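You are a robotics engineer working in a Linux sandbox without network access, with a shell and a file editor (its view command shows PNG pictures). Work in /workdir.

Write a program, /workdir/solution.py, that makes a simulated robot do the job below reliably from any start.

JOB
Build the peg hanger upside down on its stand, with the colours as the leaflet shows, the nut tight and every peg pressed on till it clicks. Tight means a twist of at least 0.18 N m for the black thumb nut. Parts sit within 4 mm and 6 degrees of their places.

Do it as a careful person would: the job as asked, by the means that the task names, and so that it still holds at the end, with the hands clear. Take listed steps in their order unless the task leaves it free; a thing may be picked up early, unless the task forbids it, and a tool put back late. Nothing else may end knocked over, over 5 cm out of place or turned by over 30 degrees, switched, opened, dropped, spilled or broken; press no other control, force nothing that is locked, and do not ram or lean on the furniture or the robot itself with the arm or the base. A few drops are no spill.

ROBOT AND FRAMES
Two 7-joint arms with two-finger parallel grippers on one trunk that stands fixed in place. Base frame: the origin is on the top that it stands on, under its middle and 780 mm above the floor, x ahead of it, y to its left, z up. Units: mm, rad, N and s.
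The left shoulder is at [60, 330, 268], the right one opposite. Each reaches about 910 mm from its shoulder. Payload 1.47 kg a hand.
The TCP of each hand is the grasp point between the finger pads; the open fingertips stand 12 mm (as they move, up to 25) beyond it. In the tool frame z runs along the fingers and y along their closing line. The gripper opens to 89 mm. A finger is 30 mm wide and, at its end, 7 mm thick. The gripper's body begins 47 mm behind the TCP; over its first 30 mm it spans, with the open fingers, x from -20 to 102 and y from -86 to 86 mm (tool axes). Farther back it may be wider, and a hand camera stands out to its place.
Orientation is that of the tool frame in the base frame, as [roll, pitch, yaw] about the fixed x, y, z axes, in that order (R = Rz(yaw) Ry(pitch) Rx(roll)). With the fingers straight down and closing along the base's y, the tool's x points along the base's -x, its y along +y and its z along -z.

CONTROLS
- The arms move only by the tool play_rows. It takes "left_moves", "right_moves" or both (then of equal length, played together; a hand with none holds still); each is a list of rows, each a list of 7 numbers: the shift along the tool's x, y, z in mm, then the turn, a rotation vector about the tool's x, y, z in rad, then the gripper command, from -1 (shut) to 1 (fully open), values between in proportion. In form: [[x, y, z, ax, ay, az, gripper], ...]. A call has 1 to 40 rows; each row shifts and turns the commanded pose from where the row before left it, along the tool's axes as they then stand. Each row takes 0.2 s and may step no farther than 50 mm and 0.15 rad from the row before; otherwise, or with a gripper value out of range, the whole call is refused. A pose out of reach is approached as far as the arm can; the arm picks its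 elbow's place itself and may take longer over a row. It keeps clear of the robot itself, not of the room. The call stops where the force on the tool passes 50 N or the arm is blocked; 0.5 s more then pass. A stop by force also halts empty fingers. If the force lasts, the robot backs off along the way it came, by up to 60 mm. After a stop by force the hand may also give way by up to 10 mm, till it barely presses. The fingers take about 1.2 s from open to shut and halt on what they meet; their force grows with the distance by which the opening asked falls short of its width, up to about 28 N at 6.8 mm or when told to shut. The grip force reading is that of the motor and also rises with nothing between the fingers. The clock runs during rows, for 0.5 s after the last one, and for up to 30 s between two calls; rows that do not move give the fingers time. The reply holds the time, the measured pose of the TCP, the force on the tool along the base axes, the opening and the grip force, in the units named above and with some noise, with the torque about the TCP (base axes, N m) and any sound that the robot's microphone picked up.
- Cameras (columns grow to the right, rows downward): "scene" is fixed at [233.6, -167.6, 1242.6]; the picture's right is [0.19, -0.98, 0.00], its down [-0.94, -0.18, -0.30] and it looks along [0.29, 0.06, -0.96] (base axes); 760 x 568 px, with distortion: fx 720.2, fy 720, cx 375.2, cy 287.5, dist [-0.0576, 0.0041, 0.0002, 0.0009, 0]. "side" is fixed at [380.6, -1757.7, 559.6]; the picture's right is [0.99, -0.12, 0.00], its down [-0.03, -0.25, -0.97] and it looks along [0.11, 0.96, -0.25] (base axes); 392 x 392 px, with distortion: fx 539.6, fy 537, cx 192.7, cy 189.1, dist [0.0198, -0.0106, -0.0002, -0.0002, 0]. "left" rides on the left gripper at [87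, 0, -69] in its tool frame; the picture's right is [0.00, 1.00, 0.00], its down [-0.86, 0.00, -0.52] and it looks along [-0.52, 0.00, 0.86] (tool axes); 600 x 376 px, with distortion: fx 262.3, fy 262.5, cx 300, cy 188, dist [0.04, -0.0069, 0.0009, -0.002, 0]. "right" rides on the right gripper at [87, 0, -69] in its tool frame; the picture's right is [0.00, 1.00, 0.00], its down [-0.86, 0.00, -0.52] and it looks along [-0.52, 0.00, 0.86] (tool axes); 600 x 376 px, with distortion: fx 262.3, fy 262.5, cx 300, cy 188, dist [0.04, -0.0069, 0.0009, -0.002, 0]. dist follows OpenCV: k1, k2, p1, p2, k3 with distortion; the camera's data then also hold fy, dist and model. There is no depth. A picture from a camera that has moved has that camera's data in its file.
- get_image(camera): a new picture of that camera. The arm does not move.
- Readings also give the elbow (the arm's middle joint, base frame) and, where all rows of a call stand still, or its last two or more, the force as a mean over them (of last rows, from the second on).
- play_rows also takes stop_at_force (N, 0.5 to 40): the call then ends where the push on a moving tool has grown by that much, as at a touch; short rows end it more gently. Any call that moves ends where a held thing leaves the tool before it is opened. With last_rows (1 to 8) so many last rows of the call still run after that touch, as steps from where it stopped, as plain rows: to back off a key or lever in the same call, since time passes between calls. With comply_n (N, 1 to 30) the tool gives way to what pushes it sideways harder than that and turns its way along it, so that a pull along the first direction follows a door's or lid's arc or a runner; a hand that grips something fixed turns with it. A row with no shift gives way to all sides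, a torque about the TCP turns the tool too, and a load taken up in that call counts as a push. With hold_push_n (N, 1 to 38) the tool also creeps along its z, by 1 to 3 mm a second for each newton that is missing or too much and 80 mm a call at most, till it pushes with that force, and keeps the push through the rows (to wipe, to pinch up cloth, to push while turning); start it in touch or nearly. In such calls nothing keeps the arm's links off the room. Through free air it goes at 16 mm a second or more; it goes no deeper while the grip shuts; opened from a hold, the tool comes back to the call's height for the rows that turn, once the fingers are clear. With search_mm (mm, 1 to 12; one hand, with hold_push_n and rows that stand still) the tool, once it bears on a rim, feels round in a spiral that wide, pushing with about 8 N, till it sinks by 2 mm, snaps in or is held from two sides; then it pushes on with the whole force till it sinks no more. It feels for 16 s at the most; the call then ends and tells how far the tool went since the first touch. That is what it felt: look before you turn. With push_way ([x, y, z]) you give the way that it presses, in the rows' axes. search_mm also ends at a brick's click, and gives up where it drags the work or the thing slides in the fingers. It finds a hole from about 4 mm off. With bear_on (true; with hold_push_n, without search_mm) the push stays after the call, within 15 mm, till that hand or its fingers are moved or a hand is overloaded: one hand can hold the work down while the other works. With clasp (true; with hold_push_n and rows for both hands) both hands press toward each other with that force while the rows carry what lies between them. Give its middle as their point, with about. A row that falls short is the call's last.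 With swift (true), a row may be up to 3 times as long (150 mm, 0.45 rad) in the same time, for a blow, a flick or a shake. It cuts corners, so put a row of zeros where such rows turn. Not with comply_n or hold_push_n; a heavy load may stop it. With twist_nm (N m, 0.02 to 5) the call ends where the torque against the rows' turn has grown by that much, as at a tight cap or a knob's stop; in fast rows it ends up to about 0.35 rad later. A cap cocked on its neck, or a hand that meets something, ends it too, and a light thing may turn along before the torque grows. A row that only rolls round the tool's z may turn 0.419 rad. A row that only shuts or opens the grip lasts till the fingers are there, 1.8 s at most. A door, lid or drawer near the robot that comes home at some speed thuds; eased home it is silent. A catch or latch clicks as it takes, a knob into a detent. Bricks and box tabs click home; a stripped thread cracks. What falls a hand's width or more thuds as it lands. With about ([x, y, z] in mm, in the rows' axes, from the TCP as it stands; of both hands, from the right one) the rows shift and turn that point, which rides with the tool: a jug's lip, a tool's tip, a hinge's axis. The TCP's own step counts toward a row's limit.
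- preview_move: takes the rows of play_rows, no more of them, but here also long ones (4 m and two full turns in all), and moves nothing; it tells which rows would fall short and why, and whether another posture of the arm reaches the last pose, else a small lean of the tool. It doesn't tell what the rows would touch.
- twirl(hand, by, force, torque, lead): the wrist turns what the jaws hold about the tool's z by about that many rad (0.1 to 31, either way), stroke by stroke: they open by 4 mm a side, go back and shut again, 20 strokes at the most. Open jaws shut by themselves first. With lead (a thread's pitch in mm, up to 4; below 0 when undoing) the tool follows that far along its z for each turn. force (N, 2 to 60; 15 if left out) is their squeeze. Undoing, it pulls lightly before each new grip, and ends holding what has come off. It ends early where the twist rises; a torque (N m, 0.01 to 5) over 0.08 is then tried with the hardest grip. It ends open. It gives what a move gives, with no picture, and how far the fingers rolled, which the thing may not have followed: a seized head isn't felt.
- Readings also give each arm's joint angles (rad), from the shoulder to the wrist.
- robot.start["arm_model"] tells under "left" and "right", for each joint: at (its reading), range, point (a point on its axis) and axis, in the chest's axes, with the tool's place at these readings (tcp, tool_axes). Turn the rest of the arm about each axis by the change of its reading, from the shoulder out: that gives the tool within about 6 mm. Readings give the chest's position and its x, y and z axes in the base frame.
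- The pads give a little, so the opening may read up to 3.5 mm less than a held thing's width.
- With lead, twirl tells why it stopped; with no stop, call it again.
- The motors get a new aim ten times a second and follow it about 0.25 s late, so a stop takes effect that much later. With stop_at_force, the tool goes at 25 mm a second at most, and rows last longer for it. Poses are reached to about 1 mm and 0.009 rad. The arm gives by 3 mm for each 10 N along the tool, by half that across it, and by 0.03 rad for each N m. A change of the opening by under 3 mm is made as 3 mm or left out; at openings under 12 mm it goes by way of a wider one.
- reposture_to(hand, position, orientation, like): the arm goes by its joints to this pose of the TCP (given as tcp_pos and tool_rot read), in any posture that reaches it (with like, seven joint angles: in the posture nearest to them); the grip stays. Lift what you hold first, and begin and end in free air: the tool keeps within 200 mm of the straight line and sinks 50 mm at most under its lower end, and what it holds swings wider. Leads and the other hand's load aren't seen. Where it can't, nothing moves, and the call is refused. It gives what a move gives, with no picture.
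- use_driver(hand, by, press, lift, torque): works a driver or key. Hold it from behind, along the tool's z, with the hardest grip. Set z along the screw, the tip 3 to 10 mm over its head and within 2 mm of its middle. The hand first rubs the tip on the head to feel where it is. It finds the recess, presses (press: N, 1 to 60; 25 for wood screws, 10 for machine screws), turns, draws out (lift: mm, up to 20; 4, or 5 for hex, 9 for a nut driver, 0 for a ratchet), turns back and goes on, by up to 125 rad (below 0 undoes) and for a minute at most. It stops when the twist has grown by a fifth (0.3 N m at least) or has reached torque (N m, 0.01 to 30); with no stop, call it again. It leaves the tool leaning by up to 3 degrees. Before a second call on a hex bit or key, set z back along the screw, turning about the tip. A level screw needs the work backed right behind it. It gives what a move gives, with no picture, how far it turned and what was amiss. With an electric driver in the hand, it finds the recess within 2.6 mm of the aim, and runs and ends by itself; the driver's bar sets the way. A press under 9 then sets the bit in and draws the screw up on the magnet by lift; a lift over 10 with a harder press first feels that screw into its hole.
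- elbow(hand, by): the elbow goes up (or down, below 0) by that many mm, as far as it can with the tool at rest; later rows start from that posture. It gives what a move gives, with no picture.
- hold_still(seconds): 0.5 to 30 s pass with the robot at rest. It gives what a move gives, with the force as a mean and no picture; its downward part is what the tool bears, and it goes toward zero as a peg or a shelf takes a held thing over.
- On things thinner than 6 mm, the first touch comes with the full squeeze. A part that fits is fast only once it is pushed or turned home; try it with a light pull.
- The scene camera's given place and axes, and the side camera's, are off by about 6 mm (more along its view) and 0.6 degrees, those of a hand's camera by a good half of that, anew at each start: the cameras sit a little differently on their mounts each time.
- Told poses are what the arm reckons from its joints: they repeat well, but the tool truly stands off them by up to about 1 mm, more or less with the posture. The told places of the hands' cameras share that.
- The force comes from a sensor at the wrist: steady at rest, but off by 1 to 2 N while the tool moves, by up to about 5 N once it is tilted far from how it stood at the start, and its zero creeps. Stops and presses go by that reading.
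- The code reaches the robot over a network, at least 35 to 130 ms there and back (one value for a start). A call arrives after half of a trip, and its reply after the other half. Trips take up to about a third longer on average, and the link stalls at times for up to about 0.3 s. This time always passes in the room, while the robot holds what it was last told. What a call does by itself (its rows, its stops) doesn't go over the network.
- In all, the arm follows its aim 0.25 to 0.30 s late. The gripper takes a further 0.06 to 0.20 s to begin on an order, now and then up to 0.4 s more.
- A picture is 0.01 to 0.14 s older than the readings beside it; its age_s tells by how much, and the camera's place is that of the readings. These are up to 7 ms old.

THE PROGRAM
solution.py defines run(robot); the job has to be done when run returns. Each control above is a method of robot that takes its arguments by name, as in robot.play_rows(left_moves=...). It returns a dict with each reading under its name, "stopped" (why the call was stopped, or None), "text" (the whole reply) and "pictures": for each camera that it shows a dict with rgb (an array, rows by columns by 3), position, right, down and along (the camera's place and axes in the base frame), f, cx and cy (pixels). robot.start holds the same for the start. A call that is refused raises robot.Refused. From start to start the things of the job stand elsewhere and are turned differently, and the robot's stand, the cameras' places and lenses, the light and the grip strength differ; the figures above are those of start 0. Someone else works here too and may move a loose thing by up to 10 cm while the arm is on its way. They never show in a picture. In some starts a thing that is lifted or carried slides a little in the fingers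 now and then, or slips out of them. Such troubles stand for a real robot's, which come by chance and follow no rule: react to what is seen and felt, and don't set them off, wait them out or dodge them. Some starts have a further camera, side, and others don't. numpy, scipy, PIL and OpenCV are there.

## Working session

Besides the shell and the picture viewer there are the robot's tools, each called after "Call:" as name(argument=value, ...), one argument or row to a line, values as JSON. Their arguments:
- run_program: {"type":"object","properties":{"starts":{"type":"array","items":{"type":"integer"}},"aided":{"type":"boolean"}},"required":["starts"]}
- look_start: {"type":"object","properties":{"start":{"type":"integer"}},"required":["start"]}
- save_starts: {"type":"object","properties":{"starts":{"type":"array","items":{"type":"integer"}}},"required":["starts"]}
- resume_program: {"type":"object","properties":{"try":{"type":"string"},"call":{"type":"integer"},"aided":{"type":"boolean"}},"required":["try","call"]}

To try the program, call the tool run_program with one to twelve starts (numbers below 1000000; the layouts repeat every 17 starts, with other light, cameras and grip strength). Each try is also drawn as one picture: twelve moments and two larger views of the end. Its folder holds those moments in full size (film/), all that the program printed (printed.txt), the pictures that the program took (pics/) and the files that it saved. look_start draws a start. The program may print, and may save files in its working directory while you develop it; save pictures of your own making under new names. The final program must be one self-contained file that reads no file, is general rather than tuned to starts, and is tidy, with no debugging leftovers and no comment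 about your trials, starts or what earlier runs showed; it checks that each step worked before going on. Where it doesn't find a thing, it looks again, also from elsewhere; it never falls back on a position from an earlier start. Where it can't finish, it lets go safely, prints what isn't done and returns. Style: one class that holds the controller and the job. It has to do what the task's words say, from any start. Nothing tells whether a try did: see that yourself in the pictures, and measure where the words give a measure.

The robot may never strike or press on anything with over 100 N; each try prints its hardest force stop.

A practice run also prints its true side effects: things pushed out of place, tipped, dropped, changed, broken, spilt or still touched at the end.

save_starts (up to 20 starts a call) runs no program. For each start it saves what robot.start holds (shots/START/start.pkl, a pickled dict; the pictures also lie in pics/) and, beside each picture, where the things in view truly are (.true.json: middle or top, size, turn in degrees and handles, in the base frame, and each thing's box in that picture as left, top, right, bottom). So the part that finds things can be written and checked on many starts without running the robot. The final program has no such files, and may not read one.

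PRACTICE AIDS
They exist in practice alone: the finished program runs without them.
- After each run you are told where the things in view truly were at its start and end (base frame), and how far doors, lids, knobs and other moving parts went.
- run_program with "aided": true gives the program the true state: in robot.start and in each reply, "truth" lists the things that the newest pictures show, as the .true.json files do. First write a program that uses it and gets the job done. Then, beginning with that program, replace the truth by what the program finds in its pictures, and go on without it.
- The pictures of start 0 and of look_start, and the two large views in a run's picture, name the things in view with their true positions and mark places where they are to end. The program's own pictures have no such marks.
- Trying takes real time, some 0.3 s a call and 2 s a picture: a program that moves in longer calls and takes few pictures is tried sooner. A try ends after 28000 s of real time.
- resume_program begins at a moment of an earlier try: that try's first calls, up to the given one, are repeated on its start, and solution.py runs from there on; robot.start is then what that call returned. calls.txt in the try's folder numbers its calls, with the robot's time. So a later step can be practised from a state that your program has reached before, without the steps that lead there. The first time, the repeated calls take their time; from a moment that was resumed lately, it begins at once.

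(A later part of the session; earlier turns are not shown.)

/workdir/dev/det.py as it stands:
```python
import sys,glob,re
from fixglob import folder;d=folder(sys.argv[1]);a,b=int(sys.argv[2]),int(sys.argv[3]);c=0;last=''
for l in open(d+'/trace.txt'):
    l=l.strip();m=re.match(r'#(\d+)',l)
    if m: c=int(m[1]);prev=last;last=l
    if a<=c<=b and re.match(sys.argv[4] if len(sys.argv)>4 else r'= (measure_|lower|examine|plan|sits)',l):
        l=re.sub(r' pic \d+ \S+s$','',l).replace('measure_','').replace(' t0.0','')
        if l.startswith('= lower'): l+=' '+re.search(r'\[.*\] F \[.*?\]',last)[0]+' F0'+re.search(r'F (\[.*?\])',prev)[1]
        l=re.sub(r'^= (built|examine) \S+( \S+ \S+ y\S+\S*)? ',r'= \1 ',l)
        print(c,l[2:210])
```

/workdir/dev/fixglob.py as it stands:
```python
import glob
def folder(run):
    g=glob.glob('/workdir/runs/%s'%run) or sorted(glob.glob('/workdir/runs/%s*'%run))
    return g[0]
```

Call:
run_program(
  starts=[100,101,102,103,104,105,106,107,108,109,110,111],
  aided=true,
)

```text
start 100: the program ran to its end; ended at 1568 s after 731 calls; force stops 0; side effects: none; picture: runs/027_start100/film.png
truly, at the start (base frame, mm): grey hanger arm middle [256.0, -149.0, 19.0], turned 45.0 degrees; grey hanger arm middle [280.0, -227.0, 19.0], turned -132.0 degrees; grey hanger arm middle [417.0, -101.0, 19.0], turned 160.0 degrees; grey hanger arm middle [320.0, -281.0, 19.0], turned -133.0 degrees; green clamp disc middle [592.0, -176.0, 13.0], turned 88.0 degrees; black thumb nut middle [497.0, -244.0, 16.0], turned 62.0 degrees; yellow swivel peg middle [689.0, 32.0, 39.0], turned 45.0 degrees; yellow swivel peg middle [732.0, 74.0, 39.0], turned 45.0 degrees; yellow swivel peg middle [774.0, 117.0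, 39.0], turned 45.0 degrees; yellow swivel peg middle [640.0, 82.0, 39.0], turned 45.0 degrees; blue swivel peg middle [682.0, 124.0, 39.0], turned 45.0 degrees; blue swivel peg middle [725.0, 166.0, 39.0], turned 44.0 degrees; blue swivel peg middle [590.0, 132.0, 39.0], turned 45.0 degrees; blue swivel peg middle [633.0, 174.0, 39.0], turned 45.0 degrees; red swivel peg middle [676.0, 216.0, 39.0], turned 45.0 degrees; leaflet middle [333.0, 98.0, 138.0], turned 47.0 degrees
truly, at the end (base frame, mm): grey hanger arm middle [570.0, -38.0, 99.0], turned 0.0 degrees; grey hanger arm middle [491.0, -117.0, 99.0], turned -90.0 degrees; grey hanger arm middle [491.0, 43.0, 99.0], turned 89.0 degrees; grey hanger arm middle [410.0, -36.0, 99.0], turned 179.0 degrees; green clamp disc middle [490.0, -37.0, 105.0], turned 104.0 degrees; black thumb nut middle [491.0, -37.0, 115.0], turned -178.0 degrees; yellow swivel peg middle [415.0, -36.0, 131.0], turned 0.0 degrees; yellow swivel peg middle [491.0, -112.0, 131.0], turned -90.0 degrees; yellow swivel peg middle [565.0, -38.0, 131.0], turned -1.0 degrees; yellow swivel peg middle [491.0, 38.0, 131.0], turned 90.0 degrees; blue swivel peg middle [490.0, -170.0, 131.0], turned -91.0 degrees; blue swivel peg middle [623.0, -38.0, 131.0], turned 0.0 degrees; blue swivel peg middle [357.0, -36.0, 131.0], turned 179.0 degrees; blue swivel peg middle [492.0, 96.0, 131.0], turned 90.0 degrees; red swivel peg middle [491.0, -37.0, 154.0], turned 45.0 degrees; spray head middle [418.0, 593.0, 111.0], turned -73.0 degrees
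The peg hanger is built.
calls 684 pics 122 time 1567.8 cpu 46

start 101: the program ran to its end; ended at 1288 s after 572 calls; force stops 0; side effects: none; picture: runs/027_start101/film.png
truly, at the start (base frame, mm): grey hanger arm middle [431.0, -208.0, 19.0], turned -125.0 degrees; grey hanger arm middle [340.0, -147.0, 19.0], turned -127.0 degrees; grey hanger arm middle [326.0, -220.0, 19.0], turned 45.0 degrees; grey hanger arm middle [334.0, -360.0, 19.0], turned -47.0 degrees; green clamp disc middle [543.0, -133.0, 13.0], turned -172.0 degrees; black thumb nut middle [519.0, -217.0, 16.0], turned -31.0 degrees; yellow swivel peg middle [689.0, 32.0, 39.0], turned 45.0 degrees; yellow swivel peg middle [732.0, 74.0, 39.0], turned 44.0 degrees; yellow swivel peg middle [774.0, 117.0, 39.0], turned 45.0 degrees; yellow swivel peg middle [640.0, 82.0, 39.0], turned 45.0 degrees; blue swivel peg middle [682.0, 124.0, 39.0], turned 45.0 degrees; blue swivel peg middle [725.0, 166.0, 39.0], turned 44.0 degrees; blue swivel peg middle [591.0, 132.0, 39.0], turned 45.0 degrees; blue swivel peg middle [633.0, 174.0, 39.0], turned 45.0 degrees; red swivel peg middle [676.0, 216.0, 39.0], turned 45.0 degrees; leaflet middle [333.0, 101.0, 138.0], turned 47.0 degrees
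truly, at the end (base frame, mm): grey hanger arm middle [491.0, 43.0, 99.0], turned 90.0 degrees; grey hanger arm middle [410.0, -36.0, 99.0], turned 180.0 degrees; grey hanger arm middle [570.0, -37.0, 99.0], turned -1.0 degrees; grey hanger arm middle [490.0, -117.0, 99.0], turned -91.0 degrees; green clamp disc middle [491.0, -37.0, 105.0], turned -127.0 degrees; black thumb nut middle [491.0, -37.0, 115.0], turned 110.0 degrees; yellow swivel peg middle [415.0, -36.0, 131.0], turned -1.0 degrees; yellow swivel peg middle [490.0, -112.0, 131.0], turned -90.0 degrees; yellow swivel peg middle [565.0, -37.0, 131.0], turned 1.0 degrees; yellow swivel peg middle [491.0, 38.0, 131.0], turned 90.0 degrees; blue swivel peg middle [489.0, -170.0, 131.0], turned -91.0 degrees; blue swivel peg middle [623.0, -38.0, 131.0], turned 0.0 degrees; blue swivel peg middle [491.0, 96.0, 131.0], turned 90.0 degrees; blue swivel peg middle [357.0, -36.0, 131.0], turned 179.0 degrees; red swivel peg middle [491.0, -37.0, 154.0], turned 44.0 degrees; folded brown cloth middle [741.0, 638.0, 119.0], its own corners [[757.0, 464.0, 117.0], [760.0, 471.0, 119.0], [757.0, 474.0, 121.0], [750.0, 476.0, 122.0]], 27% lying open
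The peg hanger is built.
calls 539 pics 106 time 1288.4 cpu 41

start 102: the program ran to its end; ended at 1357 s after 615 calls; force stops 0; side effects: none; picture: runs/027_start102/film.png
truly, at the start (base frame, mm): grey hanger arm middle [337.0, -100.0, 19.0], turned 40.0 degrees; grey hanger arm middle [316.0, -219.0, 19.0], turned 25.0 degrees; grey hanger arm middle [331.0, -277.0, 19.0], turned 45.0 degrees; grey hanger arm middle [519.0, -176.0, 19.0], turned 55.0 degrees; green clamp disc middle [450.0, -135.0, 13.0], turned -34.0 degrees; black thumb nut middle [319.0, -397.0, 13.0], turned -112.0 degrees; yellow swivel peg middle [689.0, 32.0, 39.0], turned 45.0 degrees; yellow swivel peg middle [732.0, 74.0, 39.0], turned 44.0 degrees; yellow swivel peg middle [774.0, 117.0, 39.0], turned 44.0 degrees; yellow swivel peg middle [640.0, 82.0, 39.0], turned 45.0 degrees; blue swivel peg middle [682.0, 124.0, 39.0], turned 45.0 degrees; blue swivel peg middle [725.0, 166.0, 39.0], turned 44.0 degrees; blue swivel peg middle [590.0, 132.0, 39.0], turned 45.0 degrees; blue swivel peg middle [633.0, 174.0, 39.0], turned 45.0 degrees; red swivel peg middle [676.0, 216.0, 39.0], turned 45.0 degrees; leaflet middle [334.0, 100.0, 138.0], turned 47.0 degrees
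truly, at the end (base frame, mm): grey hanger arm middle [490.0, -119.0, 99.0], turned -90.0 degrees; grey hanger arm middle [570.0, -37.0, 99.0], turned 0.0 degrees; grey hanger arm middle [410.0, -38.0, 99.0], turned -180.0 degrees; grey hanger arm middle [491.0, 41.0, 99.0], turned 90.0 degrees; green clamp disc middle [491.0, -38.0, 105.0], turned 105.0 degrees; black thumb nut middle [491.0, -38.0, 115.0], turned 100.0 degrees; yellow swivel peg middle [415.0, -38.0, 131.0], turned 0.0 degrees; yellow swivel peg middle [490.0, -114.0, 131.0], turned -90.0 degrees; yellow swivel peg middle [565.0, -38.0, 131.0], turned 1.0 degrees; yellow swivel peg middle [491.0, 36.0, 131.0], turned 90.0 degrees; blue swivel peg middle [491.0, 94.0, 131.0], turned 90.0 degrees; blue swivel peg middle [623.0, -37.0, 131.0], turned 1.0 degrees; blue swivel peg middle [490.0, -172.0, 131.0], turned 90.0 degrees; blue swivel peg middle [357.0, -39.0, 131.0], turned 179.0 degrees; red swivel peg middle [491.0, -38.0, 154.0], turned 45.0 degrees; spray head middle [418.0, 593.0, 111.0], turned -73.0 degrees
The peg hanger is built.
calls 579 pics 109 time 1357.3 cpu 56

start 103: the program ran to its end; ended at 159 s after 77 calls; force stops 0; side effects: none; picture: runs/027_start103/film.png
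truly, at the start (base frame, mm): grey hanger arm middle [529.0, -149.0, 19.0], turned -80.0 degrees; grey hanger arm middle [267.0, -314.0, 19.0], turned -45.0 degrees; grey hanger arm middle [339.0, -127.0, 19.0], turned 52.0 degrees; grey hanger arm middle [361.0, -255.0, 19.0], turned 45.0 degrees; green clamp disc middle [372.0, -328.0, 13.0], turned 96.0 degrees; black thumb nut middle [472.0, -292.0, 16.0], turned 24.0 degrees; yellow swivel peg middle [689.0, 32.0, 39.0], turned 45.0 degrees; yellow swivel peg middle [732.0, 74.0, 39.0], turned 44.0 degrees; yellow swivel peg middle [774.0, 116.0, 39.0], turned 44.0 degrees; yellow swivel peg middle [640.0, 82.0, 39.0], turned 45.0 degrees; blue swivel peg middle [683.0, 124.0, 39.0], turned 45.0 degrees; blue swivel peg middle [725.0, 166.0, 39.0], turned 44.0 degrees; blue swivel peg middle [590.0, 132.0, 39.0], turned 45.0 degrees; blue swivel peg middle [633.0, 174.0, 39.0], turned 45.0 degrees; red swivel peg middle [676.0, 216.0, 39.0], turned 44.0 degrees; leaflet middle [334.0, 100.0, 138.0], turned 48.0 degrees
truly, at the end (base frame, mm): grey hanger arm middle [529.0, -149.0, 19.0], turned -80.0 degrees; grey hanger arm middle [267.0, -314.0, 19.0], turned -45.0 degrees; grey hanger arm middle [339.0, -127.0, 19.0], turned 52.0 degrees; grey hanger arm middle [361.0, -255.0, 19.0], turned 45.0 degrees; green clamp disc middle [372.0, -328.0, 13.0], turned 96.0 degrees; black thumb nut middle [472.0, -292.0, 16.0], turned 24.0 degrees; yellow swivel peg middle [689.0, 32.0, 39.0], turned 45.0 degrees; yellow swivel peg middle [732.0, 74.0, 39.0], turned 44.0 degrees; yellow swivel peg middle [774.0, 116.0, 39.0], turned 44.0 degrees; yellow swivel peg middle [640.0, 82.0, 39.0], turned 45.0 degrees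; blue swivel peg middle [683.0, 124.0, 39.0], turned 45.0 degrees; blue swivel peg middle [725.0, 166.0, 39.0], turned 44.0 degrees; blue swivel peg middle [590.0, 132.0, 39.0], turned 45.0 degrees; blue swivel peg middle [633.0, 174.0, 39.0], turned 45.0 degrees; red swivel peg middle [676.0, 216.0, 39.0], turned 44.0 degrees; spray head middle [418.0, 593.0, 111.0], turned -73.0 degrees
Stopped: the stand and the leaflet are not to be seen.
Not done: 4 x arm not mounted, 1 x disc not mounted, 1 x nut not mounted, nut not tight, arms not lined up.
calls 77 pics 25 time 159.2 cpu 4

start 104: the program ran to its end; ended at 1412 s after 618 calls; force stops 0; side effects: none; picture: runs/027_start104/film.png
truly, at the start (base frame, mm): grey hanger arm middle [256.0, -149.0, 19.0], turned 45.0 degrees; grey hanger arm middle [311.0, -148.0, 19.0], turned 45.0 degrees; grey hanger arm middle [351.0, -248.0, 19.0], turned -179.0 degrees; grey hanger arm middle [490.0, -224.0, 19.0], turned 147.0 degrees; green clamp disc middle [302.0, -343.0, 13.0], turned -135.0 degrees; black thumb nut middle [385.0, -393.0, 16.0], turned 149.0 degrees; yellow swivel peg middle [689.0, 32.0, 39.0], turned 45.0 degrees; yellow swivel peg middle [732.0, 74.0, 39.0], turned 45.0 degrees; yellow swivel peg middle [774.0, 116.0, 39.0], turned 45.0 degrees; yellow swivel peg middle [640.0, 82.0, 39.0], turned 45.0 degrees; blue swivel peg middle [682.0, 124.0, 39.0], turned 45.0 degrees; blue swivel peg middle [725.0, 166.0, 39.0], turned 44.0 degrees; blue swivel peg middle [590.0, 132.0, 39.0], turned 45.0 degrees; blue swivel peg middle [633.0, 174.0, 39.0], turned 45.0 degrees; red swivel peg middle [676.0, 216.0, 39.0], turned 45.0 degrees; spray nozzle middle [404.0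, 641.0, 199.0], turned to 90.0 degrees (shut 0.0, open 90.0)
truly, at the end (base frame, mm): grey hanger arm middle [491.0, -117.0, 99.0], turned -90.0 degrees; grey hanger arm middle [571.0, -38.0, 99.0], turned -1.0 degrees; grey hanger arm middle [411.0, -36.0, 99.0], turned 179.0 degrees; grey hanger arm middle [492.0, 43.0, 99.0], turned 89.0 degrees; green clamp disc middle [491.0, -37.0, 105.0], turned 63.0 degrees; black thumb nut middle [491.0, -37.0, 115.0], turned -178.0 degrees; yellow swivel peg middle [416.0, -36.0, 131.0], turned -6.0 degrees; yellow swivel peg middle [491.0, -112.0, 131.0], turned -91.0 degrees; yellow swivel peg middle [566.0, -38.0, 131.0], turned 0.0 degrees; yellow swivel peg middle [492.0, 38.0, 131.0], turned 87.0 degrees; blue swivel peg middle [493.0, 96.0, 131.0], turned 89.0 degrees; blue swivel peg middle [624.0, -39.0, 131.0], turned 0.0 degrees; blue swivel peg middle [358.0, -35.0, 131.0], turned 178.0 degrees; blue swivel peg middle [491.0, -170.0, 131.0], turned -91.0 degrees; red swivel peg middle [491.0, -37.0, 154.0], turned 44.0 degrees; folded brown cloth middle [741.0, 638.0, 119.0], its own corners [[757.0, 464.0, 117.0], [760.0, 471.0, 119.0], [757.0, 474.0, 121.0], [750.0, 476.0, 122.0]], 27% lying open
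truly, parts that move: spray nozzle turns from 0 (shut) to 90 (open) degrees: 90 at the start, 90 to 90 on the way, 90 at the end
The peg hanger is built.
calls 583 pics 112 time 1411.9 cpu 39

start 105: the program ran to its end; ended at 1416 s after 646 calls; force stops 0; side effects: none; picture: runs/027_start105/film.png
truly, at the start (base frame, mm): grey hanger arm middle [256.0, -149.0, 19.0], turned 45.0 degrees; grey hanger arm middle [290.0, -196.0, 19.0], turned -149.0 degrees; grey hanger arm middle [414.0, -355.0, 19.0], turned -141.0 degrees; grey hanger arm middle [468.0, -114.0, 19.0], turned 149.0 degrees; green clamp disc middle [237.0, -328.0, 10.0], turned -96.0 degrees; black thumb nut middle [292.0, -272.0, 16.0], turned 140.0 degrees; yellow swivel peg middle [689.0, 32.0, 39.0], turned 45.0 degrees; yellow swivel peg middle [732.0, 74.0, 39.0], turned 45.0 degrees; yellow swivel peg middle [774.0, 117.0, 39.0], turned 45.0 degrees; yellow swivel peg middle [640.0, 82.0, 39.0], turned 45.0 degrees; blue swivel peg middle [682.0, 124.0, 39.0], turned 45.0 degrees; blue swivel peg middle [725.0, 166.0, 39.0], turned 43.0 degrees; blue swivel peg middle [590.0, 132.0, 39.0], turned 45.0 degrees; blue swivel peg middle [633.0, 174.0, 39.0], turned 45.0 degrees; red swivel peg middle [676.0, 216.0, 39.0], turned 45.0 degrees; spray nozzle middle [404.0, 641.0, 199.0], turned to 90.0 degrees (shut 0.0, open 90.0)
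truly, at the end (base frame, mm): grey hanger arm middle [571.0, -38.0, 99.0], turned 0.0 degrees; grey hanger arm middle [411.0, -38.0, 99.0], turned 180.0 degrees; grey hanger arm middle [490.0, 41.0, 99.0], turned 90.0 degrees; grey hanger arm middle [491.0, -118.0, 99.0], turned -90.0 degrees; green clamp disc middle [491.0, -38.0, 105.0], turned 173.0 degrees; black thumb nut middle [491.0, -38.0, 115.0], turned -39.0 degrees; yellow swivel peg middle [416.0, -38.0, 131.0], turned -1.0 degrees; yellow swivel peg middle [491.0, -113.0, 131.0], turned -90.0 degrees; yellow swivel peg middle [566.0, -38.0, 131.0], turned 1.0 degrees; yellow swivel peg middle [490.0, 36.0, 131.0], turned 91.0 degrees; blue swivel peg middle [358.0, -38.0, 131.0], turned 179.0 degrees; blue swivel peg middle [624.0, -38.0, 131.0], turned 1.0 degrees; blue swivel peg middle [491.0, -171.0, 131.0], turned 90.0 degrees; blue swivel peg middle [491.0, 94.0, 131.0], turned 91.0 degrees; red swivel peg middle [491.0, -38.0, 154.0], turned 44.0 degrees; spray head middle [418.0, 593.0, 111.0], turned -73.0 degrees
truly, parts that move: spray nozzle turns from 0 (shut) to 90 (open) degrees: 90 at the start, 90 to 90 on the way, 90 at the end
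The arm part slipped out of the fingers.
The peg hanger is built.
calls 604 pics 113 time 1416.4 cpu 55

start 106: the program ran to its end; ended at 1532 s after 650 calls; force stops 0; side effects: none; picture: runs/027_start106/film.png
truly, at the start (base frame, mm): grey hanger arm middle [256.0, -149.0, 19.0], turned 45.0 degrees; grey hanger arm middle [315.0, -254.0, 19.0], turned -7.0 degrees; grey hanger arm middle [553.0, -187.0, 19.0], turned -160.0 degrees; grey hanger arm middle [447.0, -113.0, 19.0], turned -70.0 degrees; green clamp disc middle [367.0, -359.0, 13.0], turned -60.0 degrees; black thumb nut middle [481.0, -251.0, 16.0], turned 151.0 degrees; yellow swivel peg middle [689.0, 32.0, 39.0], turned 45.0 degrees; yellow swivel peg middle [732.0, 74.0, 39.0], turned 44.0 degrees; yellow swivel peg middle [774.0, 117.0, 39.0], turned 45.0 degrees; yellow swivel peg middle [640.0, 82.0, 39.0], turned 45.0 degrees; blue swivel peg middle [682.0, 124.0, 39.0], turned 45.0 degrees; blue swivel peg middle [725.0, 166.0, 39.0], turned 44.0 degrees; blue swivel peg middle [590.0, 132.0, 39.0], turned 45.0 degrees; blue swivel peg middle [633.0, 174.0, 39.0], turned 45.0 degrees; red swivel peg middle [676.0, 216.0, 39.0], turned 45.0 degrees; leaflet middle [334.0, 101.0, 138.0], turned 48.0 degrees
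truly, at the end (base frame, mm): grey hanger arm middle [571.0, -37.0, 99.0], turned 0.0 degrees; grey hanger arm middle [491.0, -117.0, 99.0], turned -90.0 degrees; grey hanger arm middle [491.0, 43.0, 99.0], turned 90.0 degrees; grey hanger arm middle [411.0, -37.0, 99.0], turned 180.0 degrees; green clamp disc middle [491.0, -37.0, 105.0], turned 137.0 degrees; black thumb nut middle [491.0, -37.0, 115.0], turned -175.0 degrees; yellow swivel peg middle [416.0, -37.0, 131.0], turned -2.0 degrees; yellow swivel peg middle [566.0, -37.0, 131.0], turned 0.0 degrees; yellow swivel peg middle [491.0, -112.0, 131.0], turned -90.0 degrees; yellow swivel peg middle [492.0, 38.0, 131.0], turned 91.0 degrees; blue swivel peg middle [358.0, -36.0, 131.0], turned 178.0 degrees; blue swivel peg middle [624.0, -37.0, 131.0], turned 1.0 degrees; blue swivel peg middle [491.0, -170.0, 131.0], turned 89.0 degrees; blue swivel peg middle [492.0, 96.0, 131.0], turned 90.0 degrees; red swivel peg middle [491.0, -37.0, 154.0], turned 44.0 degrees; spray head middle [418.0, 593.0, 111.0], turned -73.0 degrees
The peg hanger is built.
calls 611 pics 112 time 1531.8 cpu 46

start 107: the program ran to its end; ended at 1262 s after 575 calls; force stops 0; side effects: none; picture: runs/027_start107/film.png
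truly, at the start (base frame, mm): grey hanger arm middle [256.0, -149.0, 19.0], turned 45.0 degrees; grey hanger arm middle [555.0, -156.0, 19.0], turned 19.0 degrees; grey hanger arm middle [262.0, -240.0, 19.0], turned -127.0 degrees; grey hanger arm middle [379.0, -215.0, 19.0], turned -158.0 degrees; green clamp disc middle [380.0, -392.0, 13.0], turned -82.0 degrees; black thumb nut middle [344.0, -115.0, 16.0], turned 28.0 degrees; yellow swivel peg middle [689.0, 32.0, 39.0], turned 45.0 degrees; yellow swivel peg middle [732.0, 74.0, 39.0], turned 44.0 degrees; yellow swivel peg middle [774.0, 117.0, 39.0], turned 45.0 degrees; yellow swivel peg middle [640.0, 82.0, 39.0], turned 45.0 degrees; blue swivel peg middle [682.0, 124.0, 39.0], turned 45.0 degrees; blue swivel peg middle [725.0, 166.0, 39.0], turned 44.0 degrees; blue swivel peg middle [590.0, 132.0, 39.0], turned 45.0 degrees; blue swivel peg middle [633.0, 174.0, 39.0], turned 45.0 degrees; red swivel peg middle [676.0, 216.0, 39.0], turned 45.0 degrees; leaflet middle [334.0, 100.0, 138.0], turned 47.0 degrees
truly, at the end (base frame, mm): grey hanger arm middle [490.0, -118.0, 99.0], turned -90.0 degrees; grey hanger arm middle [410.0, -37.0, 99.0], turned -180.0 degrees; grey hanger arm middle [570.0, -37.0, 99.0], turned 1.0 degrees; grey hanger arm middle [491.0, 43.0, 99.0], turned 90.0 degrees; green clamp disc middle [490.0, -38.0, 105.0], turned -22.0 degrees; black thumb nut middle [490.0, -37.0, 115.0], turned 169.0 degrees; yellow swivel peg middle [415.0, -37.0, 131.0], turned 0.0 degrees; yellow swivel peg middle [490.0, -113.0, 131.0], turned -91.0 degrees; yellow swivel peg middle [565.0, -37.0, 131.0], turned 1.0 degrees; yellow swivel peg middle [491.0, 38.0, 131.0], turned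 91.0 degrees; blue swivel peg middle [357.0, -38.0, 131.0], turned 179.0 degrees; blue swivel peg middle [623.0, -37.0, 131.0], turned 1.0 degrees; blue swivel peg middle [490.0, -171.0, 131.0], turned 89.0 degrees; blue swivel peg middle [491.0, 96.0, 131.0], turned 90.0 degrees; red swivel peg middle [490.0, -37.0, 154.0], turned 45.0 degrees; spray head middle [418.0, 593.0, 111.0], turned -73.0 degrees
The peg hanger is built.
calls 542 pics 105 time 1261.8 cpu 42

start 108: the program ran to its end; ended at 1277 s after 568 calls; force stops 0; side effects: none; picture: runs/027_start108/film.png
truly, at the start (base frame, mm): grey hanger arm middle [256.0, -293.0, 19.0], turned 36.0 degrees; grey hanger arm middle [376.0, -312.0, 19.0], turned 42.0 degrees; grey hanger arm middle [501.0, -236.0, 19.0], turned 168.0 degrees; grey hanger arm middle [396.0, -211.0, 19.0], turned -137.0 degrees; green clamp disc middle [390.0, -394.0, 13.0], turned -33.0 degrees; black thumb nut middle [416.0, -53.0, 16.0], turned 170.0 degrees; yellow swivel peg middle [689.0, 32.0, 39.0], turned 45.0 degrees; yellow swivel peg middle [732.0, 74.0, 39.0], turned 44.0 degrees; yellow swivel peg middle [774.0, 116.0, 39.0], turned 45.0 degrees; yellow swivel peg middle [640.0, 82.0, 39.0], turned 45.0 degrees; blue swivel peg middle [682.0, 124.0, 39.0], turned 45.0 degrees; blue swivel peg middle [725.0, 166.0, 39.0], turned 44.0 degrees; blue swivel peg middle [590.0, 132.0, 39.0], turned 45.0 degrees; blue swivel peg middle [633.0, 174.0, 39.0], turned 45.0 degrees; red swivel peg middle [676.0, 216.0, 39.0], turned 45.0 degrees; leaflet middle [335.0, 97.0, 138.0], turned 45.0 degrees
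truly, at the end (base frame, mm): grey hanger arm middle [571.0, -38.0, 99.0], turned 0.0 degrees; grey hanger arm middle [491.0, -118.0, 99.0], turned -90.0 degrees; grey hanger arm middle [491.0, 43.0, 99.0], turned 89.0 degrees; grey hanger arm middle [411.0, -37.0, 99.0], turned 180.0 degrees; green clamp disc middle [490.0, -38.0, 105.0], turned -15.0 degrees; black thumb nut middle [490.0, -37.0, 115.0], turned -150.0 degrees; yellow swivel peg middle [416.0, -37.0, 131.0], turned 0.0 degrees; yellow swivel peg middle [491.0, -113.0, 131.0], turned -90.0 degrees; yellow swivel peg middle [566.0, -38.0, 131.0], turned 1.0 degrees; yellow swivel peg middle [491.0, 38.0, 131.0], turned 89.0 degrees; blue swivel peg middle [492.0, 96.0, 131.0], turned 90.0 degrees; blue swivel peg middle [624.0, -38.0, 131.0], turned 0.0 degrees; blue swivel peg middle [491.0, -171.0, 131.0], turned 89.0 degrees; blue swivel peg middle [358.0, -37.0, 131.0], turned 178.0 degrees; red swivel peg middle [490.0, -37.0, 154.0], turned 41.0 degrees; purple spray bottle middle [419.0, 590.0, 81.0], turned -73.0 degrees
The peg hanger is built.
calls 535 pics 104 time 1277.0 cpu 46

start 109: the program ran to its end; ended at 177 s after 72 calls; force stops 0; side effects: none; picture: runs/027_start109/film.png
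truly, at the start (base frame, mm): grey hanger arm middle [256.0, -149.0, 19.0], turned 45.0 degrees; grey hanger arm middle [266.0, -348.0, 17.0], turned 147.0 degrees; grey hanger arm middle [435.0, -147.0, 19.0], turned -68.0 degrees; grey hanger arm middle [441.0, -286.0, 19.0], turned -59.0 degrees; green clamp disc middle [286.0, -243.0, 13.0], turned 93.0 degrees; black thumb nut middle [362.0, -198.0, 16.0], turned 145.0 degrees; yellow swivel peg middle [689.0, 32.0, 39.0], turned 45.0 degrees; yellow swivel peg middle [732.0, 74.0, 39.0], turned 45.0 degrees; yellow swivel peg middle [774.0, 117.0, 39.0], turned 45.0 degrees; yellow swivel peg middle [640.0, 82.0, 39.0], turned 45.0 degrees; blue swivel peg middle [682.0, 124.0, 39.0], turned 45.0 degrees; blue swivel peg middle [725.0, 166.0, 39.0], turned 44.0 degrees; blue swivel peg middle [590.0, 132.0, 39.0], turned 45.0 degrees; blue swivel peg middle [633.0, 174.0, 39.0], turned 45.0 degrees; red swivel peg middle [676.0, 216.0, 39.0], turned 45.0 degrees; leaflet middle [334.0, 101.0, 138.0], turned 48.0 degrees
truly, at the end (base frame, mm): grey hanger arm middle [256.0, -149.0, 19.0], turned 45.0 degrees; grey hanger arm middle [266.0, -348.0, 17.0], turned 147.0 degrees; grey hanger arm middle [430.0, -132.0, 19.0], turned -68.0 degrees; grey hanger arm middle [441.0, -286.0, 19.0], turned -59.0 degrees; green clamp disc middle [286.0, -243.0, 13.0], turned 93.0 degrees; black thumb nut middle [362.0, -198.0, 16.0], turned 145.0 degrees; yellow swivel peg middle [689.0, 32.0, 39.0], turned 45.0 degrees; yellow swivel peg middle [732.0, 74.0, 39.0], turned 45.0 degrees; yellow swivel peg middle [774.0, 117.0, 39.0], turned 45.0 degrees; yellow swivel peg middle [640.0, 82.0, 39.0], turned 45.0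 degrees; blue swivel peg middle [682.0, 124.0, 39.0], turned 45.0 degrees; blue swivel peg middle [725.0, 166.0, 39.0], turned 44.0 degrees; blue swivel peg middle [590.0, 132.0, 39.0], turned 45.0 degrees; blue swivel peg middle [633.0, 174.0, 39.0], turned 45.0 degrees; red swivel peg middle [676.0, 216.0, 39.0], turned 45.0 degrees; purple spray bottle middle [419.0, 590.0, 81.0], turned -73.0 degrees
Stopped: there is no room to set the arm part down.
Not done: 4 x arm not mounted, 1 x disc not mounted, 1 x nut not mounted, 1 x red not mounted, 4 x yellow not mounted, 4 x blue not mounted, nut not tight, arms not lined up.
calls 71 pics 22 time 177.1 cpu 22

start 110: the program ran to its end; ended at 1384 s after 627 calls; force stops 0; side effects: none; picture: runs/027_start110/film.png
truly, at the start (base frame, mm): grey hanger arm middle [242.0, -230.0, 19.0], turned -146.0 degrees; grey hanger arm middle [331.0, -377.0, 19.0], turned 123.0 degrees; grey hanger arm middle [411.0, -144.0, 19.0], turned -26.0 degrees; grey hanger arm middle [362.0, -255.0, 19.0], turned 45.0 degrees; green clamp disc middle [433.0, -328.0, 13.0], turned -90.0 degrees; black thumb nut middle [490.0, -210.0, 16.0], turned -79.0 degrees; yellow swivel peg middle [689.0, 32.0, 39.0], turned 45.0 degrees; yellow swivel peg middle [732.0, 74.0, 39.0], turned 45.0 degrees; yellow swivel peg middle [774.0, 117.0, 39.0], turned 45.0 degrees; yellow swivel peg middle [640.0, 82.0, 39.0], turned 45.0 degrees; blue swivel peg middle [682.0, 124.0, 39.0], turned 45.0 degrees; blue swivel peg middle [725.0, 166.0, 39.0], turned 44.0 degrees; blue swivel peg middle [590.0, 132.0, 39.0], turned 45.0 degrees; blue swivel peg middle [633.0, 174.0, 39.0], turned 45.0 degrees; red swivel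 peg middle [676.0, 216.0, 39.0], turned 45.0 degrees; leaflet middle [334.0, 100.0, 138.0], turned 48.0 degrees
truly, at the end (base frame, mm): grey hanger arm middle [491.0, -118.0, 99.0], turned -90.0 degrees; grey hanger arm middle [411.0, -38.0, 99.0], turned -180.0 degrees; grey hanger arm middle [489.0, 42.0, 99.0], turned 91.0 degrees; grey hanger arm middle [569.0, -37.0, 99.0], turned 0.0 degrees; green clamp disc middle [490.0, -39.0, 105.0], turned 136.0 degrees; black thumb nut middle [490.0, -38.0, 115.0], turned -40.0 degrees; yellow swivel peg middle [416.0, -38.0, 131.0], turned 0.0 degrees; yellow swivel peg middle [491.0, -113.0, 131.0], turned -90.0 degrees; yellow swivel peg middle [564.0, -37.0, 131.0], turned 1.0 degrees; yellow swivel peg middle [489.0, 37.0, 131.0], turned 91.0 degrees; blue swivel peg middle [358.0, -38.0, 131.0], turned 179.0 degrees; blue swivel peg middle [622.0, -36.0, 131.0], turned 2.0 degrees; blue swivel peg middle [491.0, -171.0, 131.0], turned 90.0 degrees; blue swivel peg middle [489.0, 95.0, 131.0], turned 92.0 degrees; red swivel peg middle [490.0, -38.0, 154.0], turned 45.0 degrees; spray head middle [418.0, 593.0, 111.0], turned -73.0 degrees
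The peg hanger is built.
calls 591 pics 112 time 1384.2 cpu 38

start 111: the program ran to its end; ended at 1191 s after 537 calls; force stops 0; side effects: none; picture: runs/027_start111/film.png
truly, at the start (base frame, mm): grey hanger arm middle [410.0, -307.0, 19.0], turned 88.0 degrees; grey hanger arm middle [403.0, -131.0, 19.0], turned -63.0 degrees; grey hanger arm middle [247.0, -303.0, 19.0], turned -62.0 degrees; grey hanger arm middle [546.0, -200.0, 19.0], turned -156.0 degrees; green clamp disc middle [327.0, -204.0, 13.0], turned -30.0 degrees; black thumb nut middle [265.0, -245.0, 16.0], turned -135.0 degrees; yellow swivel peg middle [689.0, 32.0, 39.0], turned 45.0 degrees; yellow swivel peg middle [732.0, 74.0, 39.0], turned 44.0 degrees; yellow swivel peg middle [774.0, 117.0, 39.0], turned 45.0 degrees; yellow swivel peg middle [640.0, 82.0, 39.0], turned 45.0 degrees; blue swivel peg middle [682.0, 124.0, 39.0], turned 45.0 degrees; blue swivel peg middle [725.0, 166.0, 39.0], turned 44.0 degrees; blue swivel peg middle [590.0, 132.0, 39.0], turned 45.0 degrees; blue swivel peg middle [633.0, 174.0, 39.0], turned 45.0 degrees; red swivel peg middle [676.0, 216.0, 39.0], turned 45.0 degrees; leaflet middle [334.0, 101.0, 138.0], turned 48.0 degrees
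truly, at the end (base frame, mm): grey hanger arm middle [410.0, -37.0, 99.0], turned 180.0 degrees; grey hanger arm middle [489.0, -117.0, 99.0], turned -91.0 degrees; grey hanger arm middle [569.0, -38.0, 99.0], turned 0.0 degrees; grey hanger arm middle [490.0, 43.0, 99.0], turned 90.0 degrees; green clamp disc middle [490.0, -37.0, 105.0], turned 29.0 degrees; black thumb nut middle [490.0, -37.0, 115.0], turned -22.0 degrees; yellow swivel peg middle [415.0, -37.0, 131.0], turned -2.0 degrees; yellow swivel peg middle [489.0, -112.0, 131.0], turned -91.0 degrees; yellow swivel peg middle [564.0, -38.0, 131.0], turned 0.0 degrees; yellow swivel peg middle [490.0, 38.0, 131.0], turned 91.0 degrees; blue swivel peg middle [490.0, 96.0, 131.0], turned 90.0 degrees; blue swivel peg middle [622.0, -38.0, 131.0], turned 0.0 degrees; blue swivel peg middle [488.0, -170.0, 131.0], turned 89.0 degrees; blue swivel peg middle [357.0, -36.0, 131.0], turned 179.0 degrees; red swivel peg middle [490.0, -37.0, 154.0], turned 45.0 degrees; folded brown cloth middle [741.0, 638.0, 119.0], its own corners [[757.0, 464.0, 117.0], [760.0, 471.0, 119.0], [757.0, 474.0, 121.0], [750.0, 476.0, 122.0]], 27% lying open
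The peg hanger is built.
calls 507 pics 100 time 1190.7 cpu 36
```

```bash
cd /workdir/dev; python det.py 027_start103 0 80 '(= (calib|find_leaf|read_leaf|measure_hub)|.*TRAVEL|= travel.*False)' | cut -c1-200; echo; python det.py 027_start109 50 72 '(= (measure_|lower|examine|plan|find|release)|> (pick|put|hunt|ins|slide)|#|prev)' | cut -c1-260 | tail -42
```

```text
39 calibrate [11] -> False 
73 calibrate [11] -> False 

50 0 play_ t130 l [471.4, -42.2, 142.9] F [-0.2, 0.0, 0.1] w 88.9 j 0.6 0.4 0.1 1.8 -0.1 1.0 1.6
50 hub [8] -> True fit(P(490.2 -37.7 90.1 y89.8) 0.84 n619) fit(P(490.2 -37.8 90.1 y89.7) 0.80 n1094)
52 2 play_ t135 l [537.9, 399.1, 408.4] F [-0.2, 0.0, -0.2] w 88.9 j 0.0 0.1 -0.2 1.5 0.0 1.6 -0.0
52 pick armP(435.9 -145.2 8.4 y-68.1)s1.03 call 52
52 plan armP(435.9 -145.2 8.4 y-68.1)s1.03 -> grasp(c0 o28 T(-15.0 0.0 27.2 y180.0 p-0 r-0)) 
53 3 play_ t144 r [431.4, -131.7, 149.2] F [0.1, -0.3, 0.2] w 27.7 j 1.6 -0.1 -1.1 2.3 -0.1 0.9 -1.4
54 4 play_ t147 r [430.0, -130.7, 101.3] F [0.1, -0.3, 0.4] w 27.7 j 1.6 0.1 -1.1 2.4 0.1 0.7 -1.5
54 examine -> armP(435.8 -145.7 8.2 y-68.2)s1.02 TRUE [435.0, -147.0, 19.0] y-68.0 t0 d[-0.8 -1.3  0.8]
56 6 play_ t149 r [430.4, -132.2, 89.9] F [0.1, -0.3, 0.2] w 27.7 j 1.5 0.1 -1.0 2.4 0.2 0.7 -1.6
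57 7 play_ t151 r [430.2, -131.6, 53.2] F [-0.1, 0.2, 0.4] w 27.7 j 1.4 0.3 -0.9 2.4 0.4 0.6 -1.7
58 8 play_ t153 r [430.3, -132.0, 35.0] F [-0.1, -0.4, 0.2] w 27.7 j 1.4 0.3 -0.9 2.4 0.5 0.6 -1.8
59 9 play_ t155 r [430.2, -132.1, 35.0] F [-0.1, -0.2, 0.2] w 14.0 j 1.4 0.3 -0.9 2.4 0.5 0.6 -1.8
61 1 play_ t156 r [429.9, -131.6, 46.6] F [0.2, -0.2, 0.1] w 14.0 j 1.4 0.3 -0.9 2.4 0.4 0.6 -1.8
62 2 play_ t158 r [430.3, -132.0, 99.8] F [0.4, -0.2, 0.2] w 14.0 j 1.5 0.1 -1.0 2.4 0.1 0.7 -1.6
62 put_aside call 62
62 put_aside call 62
63 3 play_ t162 r [424.9, -118.6, 49.5] F [0.1, -0.2, 0.2] w 14.0 j 1.5 0.3 -0.9 2.4 0.4 0.6 -1.7
64 4 play_ t163 r [424.8, -118.4, 43.7] F [0.0, -0.2, 0.2] w 14.0 j 1.4 0.3 -0.9 2.4 0.4 0.6 -1.8
65 5 play_ t164 r [424.8, -118.5, 39.9] F [-0.1, 0.0, 0.3] w 14.0 j 1.4 0.3 -0.9 2.4 0.5 0.6 -1.8
66 6 play_ t166 r [424.8, -117.9, 36.2] F [0.3, 0.1, 0.1] w 14.0 j 1.4 0.3 -0.9 2.4 0.5 0.6 -1.8
67 7 play_ t167 r [425.3, -118.1, 35.0] F [0.2, -0.4, 0.9] w 14.0 j 1.4 0.3 -0.8 2.4 0.5 0.6 -1.8 stopped in row 4 (right hand): touch
67 lower P(430.3 -132.0 8.5 y-68.1 t0.1) -> -0.38  [425.3, -118.1, 35.0] F [0.2, -0.4, 0.9] F0[0.3, 0.1, 0.1]
68 8 play_ t169 r [425.2, -118.1, 35.0] F [0.1, -0.2, 0.3] w 25.9 j 1.4 0.3 -0.8 2.4 0.5 0.6 -1.8
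69 9 play_ t170 r [425.4, -118.5, 54.9] F [0.4, 0.0, 0.0] w 25.9 j 1.5 0.3 -0.9 2.4 0.4 0.6 -1.7
70 0 play_ t172 r [424.9, -119.2, 110.1] F [0.0, -0.2, 0.1] w 25.9 j 1.6 0.0 -1.0 2.4 0.1 0.7 -1.5
70 release -> armP(430.8 -131.8 8.2 y-67.7 t0.2)s1.03 
71 1 play_ t177 r [497.9, -531.7, 406.7] F [0.1, -0.1, 0.1] w 88.9 j 0.8 0.2 -1.4 1.5 0.2 1.6 -0.1
```

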